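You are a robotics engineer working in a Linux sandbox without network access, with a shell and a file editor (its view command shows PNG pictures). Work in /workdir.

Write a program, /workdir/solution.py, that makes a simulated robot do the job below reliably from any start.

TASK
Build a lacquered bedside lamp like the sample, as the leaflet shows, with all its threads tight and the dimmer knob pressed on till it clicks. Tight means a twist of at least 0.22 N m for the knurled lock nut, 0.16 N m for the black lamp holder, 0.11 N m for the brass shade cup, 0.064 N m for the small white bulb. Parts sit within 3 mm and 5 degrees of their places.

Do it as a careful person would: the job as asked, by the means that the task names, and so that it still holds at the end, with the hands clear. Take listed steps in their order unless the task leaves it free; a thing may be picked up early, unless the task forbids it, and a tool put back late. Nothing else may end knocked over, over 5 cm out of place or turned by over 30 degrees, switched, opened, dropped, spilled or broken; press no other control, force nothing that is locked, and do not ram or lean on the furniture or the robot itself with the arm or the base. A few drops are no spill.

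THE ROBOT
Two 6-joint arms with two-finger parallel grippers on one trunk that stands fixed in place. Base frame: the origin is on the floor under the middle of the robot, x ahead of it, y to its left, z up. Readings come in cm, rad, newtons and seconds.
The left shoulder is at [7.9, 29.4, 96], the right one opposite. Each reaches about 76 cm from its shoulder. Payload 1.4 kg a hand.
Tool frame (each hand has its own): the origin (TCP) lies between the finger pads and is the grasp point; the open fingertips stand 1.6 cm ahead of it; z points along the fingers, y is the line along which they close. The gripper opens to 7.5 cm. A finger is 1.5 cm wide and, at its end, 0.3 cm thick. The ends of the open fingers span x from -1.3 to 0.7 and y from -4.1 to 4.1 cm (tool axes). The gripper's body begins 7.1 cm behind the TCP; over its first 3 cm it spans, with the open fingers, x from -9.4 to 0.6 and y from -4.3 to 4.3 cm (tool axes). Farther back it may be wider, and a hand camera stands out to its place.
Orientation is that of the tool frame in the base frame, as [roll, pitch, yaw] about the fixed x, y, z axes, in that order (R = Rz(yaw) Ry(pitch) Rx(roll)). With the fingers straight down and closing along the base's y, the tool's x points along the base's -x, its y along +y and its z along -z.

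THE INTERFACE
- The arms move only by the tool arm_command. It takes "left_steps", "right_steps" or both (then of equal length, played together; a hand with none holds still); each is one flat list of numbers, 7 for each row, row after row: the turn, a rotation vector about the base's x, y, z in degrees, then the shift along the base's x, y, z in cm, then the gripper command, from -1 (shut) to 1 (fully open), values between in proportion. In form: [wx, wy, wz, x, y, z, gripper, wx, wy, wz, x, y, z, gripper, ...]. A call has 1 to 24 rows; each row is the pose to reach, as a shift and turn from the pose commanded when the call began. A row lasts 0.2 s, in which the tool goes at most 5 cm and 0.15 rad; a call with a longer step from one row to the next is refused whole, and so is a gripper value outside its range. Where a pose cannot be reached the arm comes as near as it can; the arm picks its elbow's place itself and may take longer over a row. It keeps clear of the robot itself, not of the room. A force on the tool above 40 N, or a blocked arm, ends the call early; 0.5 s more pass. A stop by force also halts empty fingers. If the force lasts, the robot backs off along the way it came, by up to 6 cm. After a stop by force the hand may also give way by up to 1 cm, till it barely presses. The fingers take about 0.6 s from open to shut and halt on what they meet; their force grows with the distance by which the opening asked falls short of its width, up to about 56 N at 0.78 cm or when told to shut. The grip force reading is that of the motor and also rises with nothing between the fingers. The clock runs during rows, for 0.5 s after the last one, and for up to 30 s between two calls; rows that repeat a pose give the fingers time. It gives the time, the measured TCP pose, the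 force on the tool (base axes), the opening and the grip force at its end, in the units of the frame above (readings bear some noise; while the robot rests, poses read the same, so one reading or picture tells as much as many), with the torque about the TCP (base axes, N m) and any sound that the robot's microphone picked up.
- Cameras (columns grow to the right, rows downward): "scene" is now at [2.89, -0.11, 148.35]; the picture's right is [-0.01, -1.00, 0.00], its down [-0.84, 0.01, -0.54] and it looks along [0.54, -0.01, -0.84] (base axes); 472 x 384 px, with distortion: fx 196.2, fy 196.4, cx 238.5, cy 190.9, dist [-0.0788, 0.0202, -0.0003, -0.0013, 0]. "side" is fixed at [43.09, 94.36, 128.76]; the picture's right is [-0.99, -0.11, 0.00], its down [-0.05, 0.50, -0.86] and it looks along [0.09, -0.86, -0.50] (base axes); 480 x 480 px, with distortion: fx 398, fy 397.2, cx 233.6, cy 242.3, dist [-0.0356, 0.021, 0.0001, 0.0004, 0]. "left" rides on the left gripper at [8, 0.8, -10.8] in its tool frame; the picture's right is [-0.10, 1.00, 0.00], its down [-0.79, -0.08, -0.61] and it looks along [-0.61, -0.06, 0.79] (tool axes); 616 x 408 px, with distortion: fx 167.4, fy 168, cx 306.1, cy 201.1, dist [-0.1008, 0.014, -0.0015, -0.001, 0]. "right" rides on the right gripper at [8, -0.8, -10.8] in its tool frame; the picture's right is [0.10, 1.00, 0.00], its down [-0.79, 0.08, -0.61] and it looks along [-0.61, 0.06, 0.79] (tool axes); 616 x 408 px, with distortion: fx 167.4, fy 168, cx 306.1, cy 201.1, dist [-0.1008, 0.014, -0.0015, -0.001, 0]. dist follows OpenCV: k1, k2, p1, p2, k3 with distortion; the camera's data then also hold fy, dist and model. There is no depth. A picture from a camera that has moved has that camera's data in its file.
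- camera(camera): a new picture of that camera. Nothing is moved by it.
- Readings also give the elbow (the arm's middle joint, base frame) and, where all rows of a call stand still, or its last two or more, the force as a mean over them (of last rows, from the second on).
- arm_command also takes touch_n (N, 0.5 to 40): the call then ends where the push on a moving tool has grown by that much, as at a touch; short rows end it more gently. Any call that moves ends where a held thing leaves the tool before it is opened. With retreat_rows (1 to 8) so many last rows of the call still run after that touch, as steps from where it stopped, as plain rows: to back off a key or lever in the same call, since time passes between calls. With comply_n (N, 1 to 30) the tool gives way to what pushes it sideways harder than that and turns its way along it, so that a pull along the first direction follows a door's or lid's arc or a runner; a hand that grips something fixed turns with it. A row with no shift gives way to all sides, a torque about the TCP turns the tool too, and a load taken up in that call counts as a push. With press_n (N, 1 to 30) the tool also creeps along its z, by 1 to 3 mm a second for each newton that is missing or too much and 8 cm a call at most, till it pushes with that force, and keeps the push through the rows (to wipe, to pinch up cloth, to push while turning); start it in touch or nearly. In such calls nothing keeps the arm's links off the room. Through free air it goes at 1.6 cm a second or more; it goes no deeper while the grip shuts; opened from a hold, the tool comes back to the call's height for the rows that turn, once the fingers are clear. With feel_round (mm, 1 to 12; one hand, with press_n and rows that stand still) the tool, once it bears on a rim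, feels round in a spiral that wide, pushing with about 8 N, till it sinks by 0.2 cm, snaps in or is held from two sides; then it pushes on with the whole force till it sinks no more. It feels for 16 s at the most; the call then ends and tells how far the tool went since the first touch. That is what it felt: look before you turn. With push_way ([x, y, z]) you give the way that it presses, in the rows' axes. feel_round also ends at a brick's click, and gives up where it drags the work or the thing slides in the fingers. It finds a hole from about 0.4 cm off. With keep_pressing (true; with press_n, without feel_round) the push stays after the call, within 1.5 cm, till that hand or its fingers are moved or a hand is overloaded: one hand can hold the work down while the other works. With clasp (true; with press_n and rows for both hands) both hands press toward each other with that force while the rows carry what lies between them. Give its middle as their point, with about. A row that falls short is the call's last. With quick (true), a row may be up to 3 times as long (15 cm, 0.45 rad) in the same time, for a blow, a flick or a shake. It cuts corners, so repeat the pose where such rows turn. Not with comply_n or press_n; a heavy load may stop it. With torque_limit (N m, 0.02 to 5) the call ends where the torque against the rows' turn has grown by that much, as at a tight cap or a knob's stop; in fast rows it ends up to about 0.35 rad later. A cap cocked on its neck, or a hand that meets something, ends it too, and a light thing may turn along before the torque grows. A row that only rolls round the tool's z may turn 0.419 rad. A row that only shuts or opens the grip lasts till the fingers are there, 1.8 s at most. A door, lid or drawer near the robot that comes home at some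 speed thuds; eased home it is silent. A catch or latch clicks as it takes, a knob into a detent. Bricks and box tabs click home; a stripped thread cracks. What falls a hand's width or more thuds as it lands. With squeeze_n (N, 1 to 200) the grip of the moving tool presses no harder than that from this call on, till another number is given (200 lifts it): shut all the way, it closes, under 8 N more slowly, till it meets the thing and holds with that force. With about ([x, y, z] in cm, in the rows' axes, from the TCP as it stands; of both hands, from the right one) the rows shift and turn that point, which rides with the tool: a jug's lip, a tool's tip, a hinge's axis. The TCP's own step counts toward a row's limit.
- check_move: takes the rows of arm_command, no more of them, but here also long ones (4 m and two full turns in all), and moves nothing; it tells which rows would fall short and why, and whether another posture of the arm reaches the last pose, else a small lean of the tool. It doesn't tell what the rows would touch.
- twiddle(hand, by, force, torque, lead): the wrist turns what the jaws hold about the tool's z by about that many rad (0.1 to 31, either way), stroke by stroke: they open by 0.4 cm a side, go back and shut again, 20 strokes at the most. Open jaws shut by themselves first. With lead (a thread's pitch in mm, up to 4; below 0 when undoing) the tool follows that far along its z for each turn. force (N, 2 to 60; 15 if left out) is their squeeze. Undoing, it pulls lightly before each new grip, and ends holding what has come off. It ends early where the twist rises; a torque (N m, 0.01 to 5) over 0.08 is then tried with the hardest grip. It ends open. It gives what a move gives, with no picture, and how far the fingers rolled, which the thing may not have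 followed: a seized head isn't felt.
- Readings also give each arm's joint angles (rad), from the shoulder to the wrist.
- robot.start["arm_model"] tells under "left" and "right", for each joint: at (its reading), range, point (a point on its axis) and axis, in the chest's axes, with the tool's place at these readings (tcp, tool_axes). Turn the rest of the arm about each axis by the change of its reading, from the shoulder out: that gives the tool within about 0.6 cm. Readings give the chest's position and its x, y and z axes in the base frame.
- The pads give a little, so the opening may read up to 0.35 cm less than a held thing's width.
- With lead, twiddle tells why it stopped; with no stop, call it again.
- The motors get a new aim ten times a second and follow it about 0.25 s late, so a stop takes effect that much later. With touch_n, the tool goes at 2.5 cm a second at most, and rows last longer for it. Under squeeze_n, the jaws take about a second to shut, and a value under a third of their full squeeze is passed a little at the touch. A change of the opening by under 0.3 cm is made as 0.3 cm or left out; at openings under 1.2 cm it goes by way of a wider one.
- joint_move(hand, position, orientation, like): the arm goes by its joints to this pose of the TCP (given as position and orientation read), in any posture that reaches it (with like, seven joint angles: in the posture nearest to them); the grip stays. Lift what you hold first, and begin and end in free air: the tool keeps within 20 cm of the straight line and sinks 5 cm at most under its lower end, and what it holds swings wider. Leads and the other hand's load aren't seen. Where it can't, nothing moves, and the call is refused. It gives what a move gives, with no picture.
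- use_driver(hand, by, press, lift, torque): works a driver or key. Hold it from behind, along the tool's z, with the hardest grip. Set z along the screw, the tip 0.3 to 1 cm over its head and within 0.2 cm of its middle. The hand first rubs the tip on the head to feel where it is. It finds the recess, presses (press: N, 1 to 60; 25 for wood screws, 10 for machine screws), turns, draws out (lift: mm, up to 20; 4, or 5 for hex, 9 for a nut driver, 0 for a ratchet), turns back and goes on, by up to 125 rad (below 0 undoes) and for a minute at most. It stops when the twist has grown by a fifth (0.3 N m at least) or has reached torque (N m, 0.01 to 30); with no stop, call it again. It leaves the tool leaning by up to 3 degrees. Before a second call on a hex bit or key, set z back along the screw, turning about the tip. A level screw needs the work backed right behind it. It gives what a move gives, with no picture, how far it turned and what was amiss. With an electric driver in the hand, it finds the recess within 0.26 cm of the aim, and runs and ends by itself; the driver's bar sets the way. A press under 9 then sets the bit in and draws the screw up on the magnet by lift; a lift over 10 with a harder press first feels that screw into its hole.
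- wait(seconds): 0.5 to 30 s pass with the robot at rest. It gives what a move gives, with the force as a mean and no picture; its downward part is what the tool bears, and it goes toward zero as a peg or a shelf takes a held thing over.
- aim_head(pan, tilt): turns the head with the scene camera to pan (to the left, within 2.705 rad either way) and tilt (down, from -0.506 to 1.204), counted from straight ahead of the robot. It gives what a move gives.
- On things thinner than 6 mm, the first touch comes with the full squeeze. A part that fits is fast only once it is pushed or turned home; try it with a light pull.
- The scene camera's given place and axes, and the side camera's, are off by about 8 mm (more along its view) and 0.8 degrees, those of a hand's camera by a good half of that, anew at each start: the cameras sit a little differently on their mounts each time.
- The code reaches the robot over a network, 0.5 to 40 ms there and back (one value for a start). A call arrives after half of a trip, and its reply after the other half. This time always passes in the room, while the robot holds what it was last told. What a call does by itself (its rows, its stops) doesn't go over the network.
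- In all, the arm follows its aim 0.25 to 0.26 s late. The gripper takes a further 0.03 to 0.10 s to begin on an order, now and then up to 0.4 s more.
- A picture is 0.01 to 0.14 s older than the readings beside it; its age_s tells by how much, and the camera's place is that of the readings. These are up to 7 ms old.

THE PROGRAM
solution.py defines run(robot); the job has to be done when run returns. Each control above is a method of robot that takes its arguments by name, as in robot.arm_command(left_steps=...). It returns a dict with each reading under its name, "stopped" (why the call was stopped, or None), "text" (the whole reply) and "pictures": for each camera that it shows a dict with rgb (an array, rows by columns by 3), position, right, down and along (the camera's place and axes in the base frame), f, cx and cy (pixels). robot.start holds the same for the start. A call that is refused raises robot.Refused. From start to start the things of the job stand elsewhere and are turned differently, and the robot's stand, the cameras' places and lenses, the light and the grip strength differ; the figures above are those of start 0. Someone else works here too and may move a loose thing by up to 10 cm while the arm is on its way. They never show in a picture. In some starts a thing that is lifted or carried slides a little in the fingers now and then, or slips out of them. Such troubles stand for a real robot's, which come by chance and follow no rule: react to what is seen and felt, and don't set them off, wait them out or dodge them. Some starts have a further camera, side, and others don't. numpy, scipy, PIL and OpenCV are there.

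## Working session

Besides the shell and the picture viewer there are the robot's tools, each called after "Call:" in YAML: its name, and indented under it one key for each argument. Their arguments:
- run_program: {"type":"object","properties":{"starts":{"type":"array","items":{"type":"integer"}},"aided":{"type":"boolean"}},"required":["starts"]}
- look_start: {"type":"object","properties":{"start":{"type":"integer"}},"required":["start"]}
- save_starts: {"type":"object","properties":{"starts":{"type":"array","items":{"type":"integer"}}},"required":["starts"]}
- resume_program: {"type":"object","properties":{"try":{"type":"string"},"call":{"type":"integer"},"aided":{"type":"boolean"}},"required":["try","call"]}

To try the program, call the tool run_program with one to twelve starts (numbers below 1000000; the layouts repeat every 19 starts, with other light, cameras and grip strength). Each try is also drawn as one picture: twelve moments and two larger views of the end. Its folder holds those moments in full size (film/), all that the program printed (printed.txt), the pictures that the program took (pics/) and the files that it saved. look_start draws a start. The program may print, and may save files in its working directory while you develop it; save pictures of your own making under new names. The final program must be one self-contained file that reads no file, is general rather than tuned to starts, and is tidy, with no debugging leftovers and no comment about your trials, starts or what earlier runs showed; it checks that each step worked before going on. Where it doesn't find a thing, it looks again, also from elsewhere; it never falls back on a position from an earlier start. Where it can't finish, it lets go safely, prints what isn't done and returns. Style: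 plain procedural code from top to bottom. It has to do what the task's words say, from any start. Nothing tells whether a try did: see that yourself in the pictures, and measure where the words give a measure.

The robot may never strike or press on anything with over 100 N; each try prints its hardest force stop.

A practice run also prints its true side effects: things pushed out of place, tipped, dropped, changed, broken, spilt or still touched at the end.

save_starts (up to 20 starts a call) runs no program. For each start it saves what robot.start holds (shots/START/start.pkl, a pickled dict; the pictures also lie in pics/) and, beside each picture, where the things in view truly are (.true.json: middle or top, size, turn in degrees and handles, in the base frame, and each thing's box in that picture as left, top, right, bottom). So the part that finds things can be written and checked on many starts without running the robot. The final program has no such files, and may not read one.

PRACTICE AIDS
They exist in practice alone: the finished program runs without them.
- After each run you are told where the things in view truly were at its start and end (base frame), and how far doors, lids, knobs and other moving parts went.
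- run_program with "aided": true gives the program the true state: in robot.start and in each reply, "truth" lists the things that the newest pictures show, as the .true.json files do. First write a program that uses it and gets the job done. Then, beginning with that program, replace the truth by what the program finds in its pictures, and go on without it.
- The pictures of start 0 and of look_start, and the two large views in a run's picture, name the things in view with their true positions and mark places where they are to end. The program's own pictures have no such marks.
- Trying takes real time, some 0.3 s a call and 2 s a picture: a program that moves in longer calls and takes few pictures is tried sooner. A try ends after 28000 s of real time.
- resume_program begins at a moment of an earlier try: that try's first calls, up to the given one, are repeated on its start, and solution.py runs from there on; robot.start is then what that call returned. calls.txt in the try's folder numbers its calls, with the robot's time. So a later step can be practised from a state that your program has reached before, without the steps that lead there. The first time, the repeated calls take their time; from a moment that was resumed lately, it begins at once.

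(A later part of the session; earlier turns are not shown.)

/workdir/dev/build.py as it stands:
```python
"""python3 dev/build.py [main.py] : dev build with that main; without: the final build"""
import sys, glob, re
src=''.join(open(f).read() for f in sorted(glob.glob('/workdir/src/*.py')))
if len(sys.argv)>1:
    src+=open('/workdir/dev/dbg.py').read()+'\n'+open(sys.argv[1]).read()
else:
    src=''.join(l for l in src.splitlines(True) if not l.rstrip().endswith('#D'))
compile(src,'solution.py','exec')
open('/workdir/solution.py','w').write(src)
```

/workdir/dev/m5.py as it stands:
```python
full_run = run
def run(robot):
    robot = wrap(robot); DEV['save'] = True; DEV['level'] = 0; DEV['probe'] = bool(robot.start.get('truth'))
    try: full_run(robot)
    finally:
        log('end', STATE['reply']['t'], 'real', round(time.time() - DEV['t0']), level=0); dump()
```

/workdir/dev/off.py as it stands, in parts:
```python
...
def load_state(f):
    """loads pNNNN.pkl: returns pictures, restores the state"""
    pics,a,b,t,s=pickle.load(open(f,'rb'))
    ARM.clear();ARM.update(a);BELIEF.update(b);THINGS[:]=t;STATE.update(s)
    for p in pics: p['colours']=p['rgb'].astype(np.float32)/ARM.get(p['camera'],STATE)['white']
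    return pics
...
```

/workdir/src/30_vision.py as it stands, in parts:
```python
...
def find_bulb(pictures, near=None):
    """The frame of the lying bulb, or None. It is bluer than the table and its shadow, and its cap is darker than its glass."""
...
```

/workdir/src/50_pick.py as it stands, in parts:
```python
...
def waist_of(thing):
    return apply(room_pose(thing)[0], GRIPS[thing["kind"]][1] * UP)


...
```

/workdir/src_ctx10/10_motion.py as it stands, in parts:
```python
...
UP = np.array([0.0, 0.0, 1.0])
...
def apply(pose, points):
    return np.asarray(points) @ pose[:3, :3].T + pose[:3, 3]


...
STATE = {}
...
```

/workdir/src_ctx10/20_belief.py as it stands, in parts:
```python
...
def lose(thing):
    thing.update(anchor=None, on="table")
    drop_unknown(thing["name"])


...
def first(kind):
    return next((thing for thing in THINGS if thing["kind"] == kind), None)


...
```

```bash
cd /workdir && cat dev/dbg.py dev/off.py dev/t_plan.py; nproc; free -g
```

```text
import pickle, time, glob, os
np.set_printoptions(precision=2, suppress=True, linewidth=220)
LOG = []
DEV = dict(calls=0, level=1, shots=0, t0=time.time(), full=open('full.txt', 'w'))
def log(*a, level=1):
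    a = [tuple(round(float(y), 2) if isinstance(y, (float, np.floating)) else y for y in x) if isinstance(x, tuple) else round(float(x), 2) if isinstance(x, (float, np.floating)) else x for x in a]
    print(DEV['calls'], *a, file=DEV['full'], flush=True)
    if level <= DEV['level']: print(*a)
def wrap(robot):
    class W:
        start = robot.start
        Refused = robot.Refused
        def __getattr__(self, name):
            def f(**kw):
                r = getattr(robot, name)(**kw)
                DEV['calls'] += 1
                if r.get('truth'): DEV['truth'] = r['truth']
                LOG.append((DEV['calls'], name, kw, {k: v for k, v in r.items() if k not in ('pictures', 'text')}, {h: ARM[h]['command'] for h in ARM}))
                extra = [l for l in r['text'].split('\n') if l and not l.startswith(('left_', 'right_', 'chest', 'head', 't:', 'taken', 'stops so far', 'left joints', 'right joints'))]
                if extra: log('   >>', DEV['calls'], name, extra)
                return r
            return f
    return W()
def overlay(p, scale=2):
    im = cv2.resize((p['colours']*190).clip(0,255).astype(np.uint8), None, fx=scale, fy=scale, interpolation=cv2.INTER_CUBIC)
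    ls = [l for t in placed_things() for l in outlines(p, t['kind'], room_pose(t, p['tools'])[0])]
    if p['camera'] in HANDS: ls += [outline(p, apply(p['tools'][p['camera']][0], f)) for f in fingers(p[p['camera']]['width'])]
    for l in ls:
        if l:
            for u in l[1]: cv2.circle(im, tuple(((u+.5)*scale-.5).round().astype(int).tolist()), int(scale>2), (0,255,255), -1)
    return im[::-1, ::-1] if p['camera'] in HANDS else im
def keep_pictures(shown, pictures=None):
    pictures = pictures or shown; DEV["last"] = shown[-1]
    for p in shown:
        cv2.imwrite(f"o{DEV['calls']:04d}{p['camera'][0]}.jpg", overlay(p)[:, :, ::-1], [cv2.IMWRITE_JPEG_QUALITY, 90])
    if DEV.get('save'):
        pickle.dump(([{k: v for k, v in p.items() if k not in ('colours', 'known', 'gaps')} for p in pictures], ARM, BELIEF, THINGS, {k: v for k, v in STATE.items() if k not in ('robot', 'sites', 'first pictures', 'fits')}), open(f"p{DEV['calls']:04d}.pkl", 'wb'))
def checkpoint(tag):
    log('== checkpoint', tag, 'call', DEV['calls'], 't', STATE['reply']['t'], 'real', round(time.time() - DEV['t0']))
    pickle.dump((ARM, BELIEF, THINGS, {k: v for k, v in STATE.items() if k not in ('robot', 'sites', 'first pictures', 'fits')}), open(f"ck{DEV['calls']}.pkl", 'wb'))
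def restore(robot, run, call):
    a, b, t, s = pickle.load(open(f'/workdir/runs/{run}/ck{call}.pkl', 'rb'))
    ARM.update(a); BELIEF.update(b); THINGS[:] = t; STATE.update(s); STATE['robot'] = robot; DEV['calls'] = call
def dump():
    pickle.dump(LOG, open('log.pkl', 'wb'))
def true(word):
    T = DEV.get('truth') or []
    T = T['things'] if isinstance(T, dict) else T
    return [{k: v for k, v in t.items() if k not in ('name', 'box', 'size')} for t in T if word in t['name']]
HALF={'nut':0.43,'holder':1.7,'cup':0.7,'bulb':2.8,'shade':3.9,'crown':1.05,'knob':0.55}
def probe(thing):
    if not DEV.get('probe') or thing['kind'] not in RIMS: return ''
    STATE['robot'].camera(camera='scene')
    return [(t['centre'], t['yaw'], t['tilt']) for t in true('amber' if thing['kind']=='shade' else thing['kind'].split()[-1])]
"""offline harness: loads src/*.py, replays pictures of a logged run"""
import sys, glob, pickle, json, time
sys.path.insert(0,'/workdir/dev')
for f in sorted(glob.glob('/workdir/src/*.py')): exec(compile(open(f).read(),f,'exec'),globals())
from camlib import truth
from PIL import Image
np.set_printoptions(precision=3,suppress=True,linewidth=220)
class Fake:
    pass
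def survey_pictures(s):
    L=pickle.load(open(glob.glob(f'/workdir/runs/00[89]_start{s}')[0]+'/log.pkl','rb'))
    r=Fake(); r.start=L['start']; ARM.clear(); THINGS.clear(); STATE.clear(); STATE['calibrated']=False
    set_up_arms(r); reset_belief(); pics=[]
    for name,kw,rep in L['log']:
        if name=='camera': pics.append(develop(rep['pictures'][kw['camera']],kw['camera']))
        else: read(rep)
    return pics
def tile(ims,cols,out='/workdir/v/m.png'):
    h=max(i.shape[0] for i in ims);w=max(i.shape[1] for i in ims)
    W=np.zeros((h*((len(ims)+cols-1)//cols),w*cols,3),np.uint8)
    for k,i in enumerate(ims): W[k//cols*h:k//cols*h+i.shape[0],k%cols*w:k%cols*w+i.shape[1]]=i
    Image.fromarray(W).save(out)
COL=dict(red=(255,0,0),yellow=(255,255,0),green=(0,255,0),blue=(0,0,255),black=(255,0,255),white=(0,255,255))
def kind_of(n):
    for k in KINDS:
        if k in n and not (k=='shade' and 'amber' not in n): return k
def check(s):
    P=[];Q=[];bad=[]
    for T in truth(s):
        k=kind_of(T['name']);c=np.array(T['centre'][:2])
        cand=[apply(pose_of(t),[0,0,2.8*(k=='bulb')])[:2] for t in placed_things() if t['kind']==k]
        d=[np.linalg.norm(p-c) for p in cand]
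        if not d or min(d)>3: bad.append(k);continue
        P.append(cand[np.argmin(d)]);Q.append(c)
    P=np.array(P);Q=np.array(Q);A=np.c_[np.tile(np.eye(2),(len(P),1)),((P-P.mean(0))[:,::-1]*[-1,1]).ravel(),(P-P.mean(0)).ravel()]
    x=np.linalg.lstsq(A,(Q-P).ravel(),rcond=None)[0];e=(Q-P).ravel()-A@x
    return bad+[t['kind'] for t in THINGS if t['anchor'] is None],x,np.abs(e).max().round(2),e.std().round(3)
def draw(p,scale=1):
    im=cv2.resize((p['colours']*190).clip(0,255).astype(np.uint8),None,fx=scale,fy=scale,interpolation=cv2.INTER_CUBIC)
    ls=[l for t in placed_things() for l in outlines(p,t['kind'],room_pose(t,p["tools"])[0])]
    if p['camera'] in HANDS: ls+=[outline(p,apply(p['tools'][p['camera']][0],f)) for f in fingers(p[p['camera']]['width'])]
    for l in ls:
        if l:
            for u in l[1]: cv2.circle(im,tuple(((u+.5)*scale-.5).round().astype(int).tolist()),int(scale>2),(0,255,255),-1)
    return im[::-1,::-1] if p['camera'] in HANDS else im
def load_state(f):
    """loads pNNNN.pkl: returns pictures, restores the state"""
    pics,a,b,t,s=pickle.load(open(f,'rb'))
    ARM.clear();ARM.update(a);BELIEF.update(b);THINGS[:]=t;STATE.update(s)
    for p in pics: p['colours']=p['rgb'].astype(np.float32)/ARM.get(p['camera'],STATE)['white']
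    return pics
def rect(p,P,half=2.5,n=300,marks=(),gain=190,grid=False):
    """upright view of the plane through P facing the camera; marks: list of 3D point arrays"""
    C=p['pose'][:3,3];d=P-C;D=np.linalg.norm(d);d=d/D
    r=np.cross(d,[0,0,1]);r/=np.linalg.norm(r);u=np.cross(d,r)
    g=np.linspace(-half,half,n);X,Y=np.meshgrid(g,g)
    uv=project(p,P+X[...,None]*r+Y[...,None]*u).astype(np.float32)
    im=(cv2.remap(p['colours'],uv[...,0],uv[...,1],cv2.INTER_CUBIC)*gain).clip(0,255).astype(np.uint8)
    for M in marks:
        M=np.atleast_2d(M);V=(M-C)*(D/((M-C)@d))[:,None]+C-P
        for x,y in zip(V@r,V@u): cv2.circle(im,(int(round((x/half+1)*(n-1)/2)),int(round((y/half+1)*(n-1)/2))),1,(0,255,255),-1)
    return im
def marks_of(p,t):
    return [l[0] for l in outlines(p,t['kind'],room_pose(t,p['tools'])[0]) if l]
def log(*a,level=1): print(*a)
import sys; sys.path.insert(0,'/workdir/dev')
from off import *
import off
PIN=float(__import__('os').environ.get('PIN',165))
off.log=lambda *a,**k: None
def load(s):
    _load(s)
    for t in THINGS: t.setdefault("tried",[])
def _load(s):
    a,b,t,st=pickle.load(open(f'/workdir/dev/st{s}.pkl' if isinstance(s,int) else s,'rb')); ARM.clear();ARM.update(a);BELIEF.update(b);THINGS[:]=t;STATE.update(st)
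def desc(t,g): return f"{g[0][0]}{g[1]}/{wrapped(g[2]-shoulder_bearing(g[0],waist_of(t))):.0f}{'n' if g[3]<GRIPS[t['kind']][0]+1.5 else ''}"
def sim_fetch(t):
    out=''
    for _ in range(7):
        g=plan_grip(t)
        if g: return out+desc(t,g)+(f"({STATE['cost']:.1f})" if STATE['cost']>2.5 else ''),g
        g=plan_shift(t)
        try: sh,g=(t,g) if g else in_the_way(t)
        except Trouble as e: return out+f'NONE{waist_of(t)[:2].round()}',None
        out+=f"[SHIFT {sh['kind']} {desc(sh,g)} {waist_of(sh)[:2].round()}"
        held=held_frame(sh,grip_pose(sh,g[1],g[2])); tool=plan_setting(sh,g[0],held)
        if tool is None: return out+'NOSPOT',None
        pose=tool@held; out+=f"->{pose[:3,3].round(1)} z{pose[2,2]:.2f}]"
        if sh['kind']=='bulb': put(sh,lying_bulb(apply(pose,3.6*UP),np.radians(heading_of(-pose[:3,2]))),[0]*6)
        else: put(sh,frame([*pose[:2,3],TABLE]),[0]*6)
    return out+'LOOP',None
def strokes(t,hand):
    qs=[posture_for(hand,turning_pose(hand,t,a)) for a in (54,27,0,-27,-54)]
    if any(q is None for q in qs): return ' UNREACH'
    o=other(hand); heading=-75*side_of(o); g=posture_for(o,hand_pose(on_lamp(21)-24*level_way(heading),15,heading))
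    if g is None: return ' NOSTAND'
    gap=min(clearance(hand,q,hand_points(hand,7.5),arm_cylinders(o,g),0) for q in qs)
    c1=clearance(o,g,hand_points(o,7.5),obstacles())
    c2=min(clearance(hand,q,hand_points(hand,7.5),obstacles([u['name'] for u in THINGS if u['on']=='base']+[first('base')['name']])) for q in qs)
    el=min(q[2] for q in qs)
    return f" !gap{gap:.1f},{c1:.1f},{c2:.1f},el{el:.2f}" if min(gap,c1,c2)<3 or el<0.6 else ''
if __name__=='__main__':
  for s in sys.argv[1:]:
    load(int(s) if s.isdigit() else s); out=[]; t0=time.time(); slow=0
    for t in THINGS[:17]:
        k=t['kind']
        if k=='knob':
            THINGS.append(dict(name='pin',kind='pin',level=0)); put(first('pin'),frame(4.7*level_way(PIN)+2.5*UP),[0]*6,'base')
        if t['anchor'] is None: out.append(k+' MISSING'); continue
        t1=time.time(); d,g=sim_fetch(t); slow=max(slow,time.time()-t1)
        if k=='knob' and g:
            held=held_frame(t,grip_pose(t,g[1],g[2])); a=approach_pose(g[0],t,held)
            d+=' c%.1f'%clearance(g[0],posture_for(g[0],raised(a,-1.5)),np.vstack([spread(p,2) for p in BODY]),obstacles([t['name']]))
        t['turned']=0; put_on_lamp(t)
        if k in THREADS:
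            d+=''.join(h[0]+strokes(t,h) for h in HANDS if strokes(t,h)); t['turned']=9999; put_on_lamp(t)
        out.append(k[:4]+':'+d)
        if g: STATE['busy']=g[0]
    print(s,on_lamp(0)[:2].round(),*out,round(time.time()-t0),round(slow),flush=True)
2
               total        used        free      shared  buff/cache   available
Mem:               3           0           3           0           0           3
Swap:              0           0           0
```

```bash
cd /workdir && cat > dev/t_fb.py <<'E'
import sys; sys.path.insert(0,'/workdir/dev')
from off import *
import os
for d in sorted(glob.glob('/workdir/runs/027_start*')):
    fs=sorted(glob.glob(d+'/p*.pkl'),key=os.path.getsize)
    big=[f for f in sorted(glob.glob(d+'/p*.pkl')) if os.path.getsize(f)>5e6]
    if not big: print(d,'none'); continue
    pics=load_state(big[0]); b=first('bulb'); old=waist_of(b) if b['anchor'] is not None else None
    lose(b)
    pose=find_bulb(pics)
    print(d[-8:],big[0][-9:],len(pics),old, None if pose is None else apply(pose,3.3*UP), STATE['bulb score'],flush=True)
E
time python3 dev/t_fb.py; time python3 dev/t_plan.py 0 2 3 4 6 7 8 10 11 12 13 14 16 17 18
```

```text
7_start1 p0029.pkl 13 [ 52.258 -37.176  75.3  ] [ 52.26  -37.174  75.3  ] 2.3160126209259033
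_start10 p0029.pkl 13 [ 40.837 -26.482  75.3  ] [ 40.84  -26.481  75.3  ] 2.2526605129241943
_start11 p0029.pkl 13 [34.595 -7.987 75.3  ] [34.596 -7.992 75.3  ] 2.389604091644287
_start12 p0029.pkl 13 [ 49.374 -16.672  75.3  ] [ 49.399 -16.683  75.3  ] 2.1644132137298584
_start15 p0029.pkl 13 [48.726 -0.603 75.3  ] [48.729 -0.601 75.3  ] 2.230644702911377
7_start2 p0029.pkl 13 [ 35.816 -25.326  75.3  ] [ 35.819 -25.327  75.3  ] 2.4742321968078613
7_start3 p0029.pkl 13 [ 48.105 -12.634  75.3  ] [ 48.115 -12.665  75.3  ] 2.3037796020507812
7_start4 p0029.pkl 13 [ 49.573 -45.809  75.3  ] [ 49.575 -45.806  75.3  ] 2.5731334686279297
7_start6 p0029.pkl 13 [54.662 -8.019 75.3  ] [54.661 -8.033 75.3  ] 2.184126615524292
7_start7 p0029.pkl 13 [ 38.814 -20.453  75.3  ] [ 38.795 -20.433  75.3  ] 1.9371700286865234
7_start8 p0029.pkl 13 [ 28.394 -20.94   75.3  ] [ 28.396 -20.94   75.3  ] 2.256809711456299
7_start9 p0029.pkl 13 [65.295 -8.068 75.3  ] [65.292 -8.039 75.3  ] 2.3773913383483887
0 [55.  4.] cone:l42/0 disc:l42/0 gree:l42/0 spac:l42/0 vase:l42/0 spac:l42/0 red :l42/0 disc:l42/0 blue:l42/0 neck:l44/0 nut:l42/0 hold:r50/0 cup:r52/0 bulb:r-14/-12 shad:r54/0 crow:r52/0 knob:l50/0 c1.3 2 1
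2 [50. -0.] cone:l42/0 disc:l42/36 gree:l42/0 spac:l42/0 vase:l42/0 spac:l42/0 red :l38/0 disc:l42/0 blue:l42/0 neck:r42/0 nut:r42/0 hold:r42/0 cup:r42/0 bulb:[SHIFT bulb r2/15 [ 36. -25.]->[ 45.6 -15.7  75.4] z0.00]r2/-60(3.2) shad:r52/0 crow:r48/0 knob:r50/0 c0.9 3 1
3 [49. -0.] cone:r42/0 disc:l42/0 gree:l42/0 spac:l42/-12 vase:l42/0 spac:l42/0 red :l42/0 disc:l42/0 blue:l42/36 neck:r34/0 nut:r42/60 hold:r42/0 cup:r42/-24 bulb:r-14/-120(4.1) shad:r52/0 crow:r48/0 knob:l50/0 c1.1 2 0
4 [54.  0.] cone:l42/0 disc:l38/0 gree:l42/0 spac:l42/0 vase:l42/0 spac:l42/0 red :l42/0 disc:r42/0 blue:l42/0 neck:l52/-12 nut:r42/0 hold:r44/-24n cup:r48/0 bulb:r-14/-88 shad:r52/0 crow:r48/0 knob:r50/0 c0.9 3 1
6 [44.  5.] cone:l42/-36 disc:l42/-48 gree:l42/0 spac:l42/36 vase:l42/0 spac:l42/0 red :l38/0 disc:r42/0 blue:l42/0 neck:l42/-12 nut:r42/0 hold:r38/12 cup:r42/0 bulb:r-10/108(3.6) shad:r52/48 crow:r48/12 knob:l50/0 c1.1 3 1
7 [49.  5.] cone:l42/0 disc:l42/0 gree:l42/0 spac:l42/36 vase:l42/0 spac:l42/0 red :l42/0 disc:l42/-48 blue:l42/0 neck:l42/0 nut:r42/0 hold:r42/0 cup:l42/0 bulb:[SHIFT bulb r2/-20 [ 39. -20.]->[ 41.3 -38.8  75.4] z0.00]r-14/-60 shad:r52/24 crow:l48/0 knob:r50/-24(2.8) c0.9 4 2
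8 [44.  5.] cone:l42/0 disc:l42/-24 gree:l42/0 spac:l42/48 vase:l42/0 spac:l42/-22 red :l42/0 disc:l42/0 blue:l42/0 neck:l42/0 nut:r42/36 hold:r42/0 cup:r42/36 bulb:[SHIFT bulb r-10/0 [ 28. -21.]->[ 41.6 -18.3  75.4] z0.00]r-14/60 shad:r52/0 crow:l48/0 knob:r50/0(2.5) c0.9 4 3
10 [49.  0.] cone:l42/0 disc:l42/0 gree:l42/19 spac:l42/-48 vase:l42/0 spac:l38/-12 red :l42/0 disc:l42/48 blue:l42/0 neck:r42/0 nut:r42/0 hold:r42/0 cup:r42/0 bulb:[SHIFT bulb r18/0 [ 41. -26.]->[ 47.1 -45.2  75.4] z0.00]r-14/90 shad:r52/0 crow:r48/0 knob:l50/0 c1.1 3 1
11 [49.  5.] cone:l42/0 disc:l42/0 gree:l42/0 spac:l42/0 vase:l42/0 spac:l42/-36 red :l42/0 disc:l42/0 blue:l42/0 neck:r42/0 nut:r42/0 hold:r42/0 cup:l42/0 bulb:r-10/-14 shad:r52/0 crow:r48/-12 knob:l50/0 c1.2 1 0
12 [49. -1.] cone:l42/-12 disc:l42/0 gree:l42/48 spac:l42/0 vase:l42/24 spac:l42/0 red :l42/0 disc:l42/0 blue:l42/-48 neck:r34/0 nut:r42/0 hold:r42/-12 cup:r42/84 bulb:[SHIFT bulb r2/-37 [ 49. -17.]->[ 41.6 -18.3  75.4] z0.00]r2/60(3.2) shad:r52/0 crow:r48/0 knob:r50/0 c0.9 4 1
13 [55.  1.] cone:l42/0 disc:l42/0 gree:l42/0 spac:l42/0 vase:l42/0 spac:l42/0 red :l42/0 disc:l42/0 blue:l42/0 neck:r42/0 nut:r46/-72 hold:r46/0 cup:r50/0 bulb:r-14/-2 shad:r52/0 crow:r50/0 knob:l50/0 c1.1 3 2
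14 [43.  5.] cone:r42/0 disc:l38/0 gree:l42/-12 spac:l42/24 vase:r52/0(3.8) spac:l42/0 red :l42/36 disc:l42/0 blue:l42/0 neck:r42/48 nut:r42/24 hold:r42/0 cup:r42/0 bulb:r-14/-87 shad:r52/0 crow:r48/0 knob:l50/-24 c1.1 6 3
16 [49.  0.] cone:l42/36 disc:l42/0 gree:l42/0 spac:l42/0 vase:l42/0 spac:l42/0 red :l42/-36 disc:l42/0 blue:l42/0 neck:r42/48 nut:r42/0 hold:r42/0 cup:r42/0 bulb:r-14/81n(2.9) shad:r52/0 crow:r48/0 knob:r50/0 c0.8 2 1
17 [50. -9.] cone:l42/0 disc:l42/0 gree:r42/0 spac:r42/12 vase:l42/0 spac:l42/36 red :l42/0 disc:l42/0 blue:l42/0 neck:l42/0 nut:r42/48 hold:r42/0 cup:r42/0 bulb:r-10/-26 shad:r52/24 crow:r48/0 knob:r50/-48 c0.9 2 1
18 [49.  5.] cone:l42/0 disc:l42/0 gree:l42/-36 spac:l42/0 vase:l42/12 spac:l42/0 red :l42/0 disc:l42/36 blue:l42/0 neck:l42/0 nut:l42/0 hold:r42/0 cup:l42/0 bulb:[SHIFT bulb r10/28 [ 55. -30.]->[ 42.7 -41.4  75.4] z0.00]r-14/60 shade MISSING crow:r48/12 knob:r50/0 c0.9 3 2
real	0m51.220s
user	0m42.759s
sys	0m0.885s

real	0m46.364s
user	0m41.772s
sys	0m0.107s
```

```bash
cd /workdir && cp -r src src_ctx12 && python3 dev/build.py dev/m5.py && wc -l solution.py
```

```text
2182 solution.py
```

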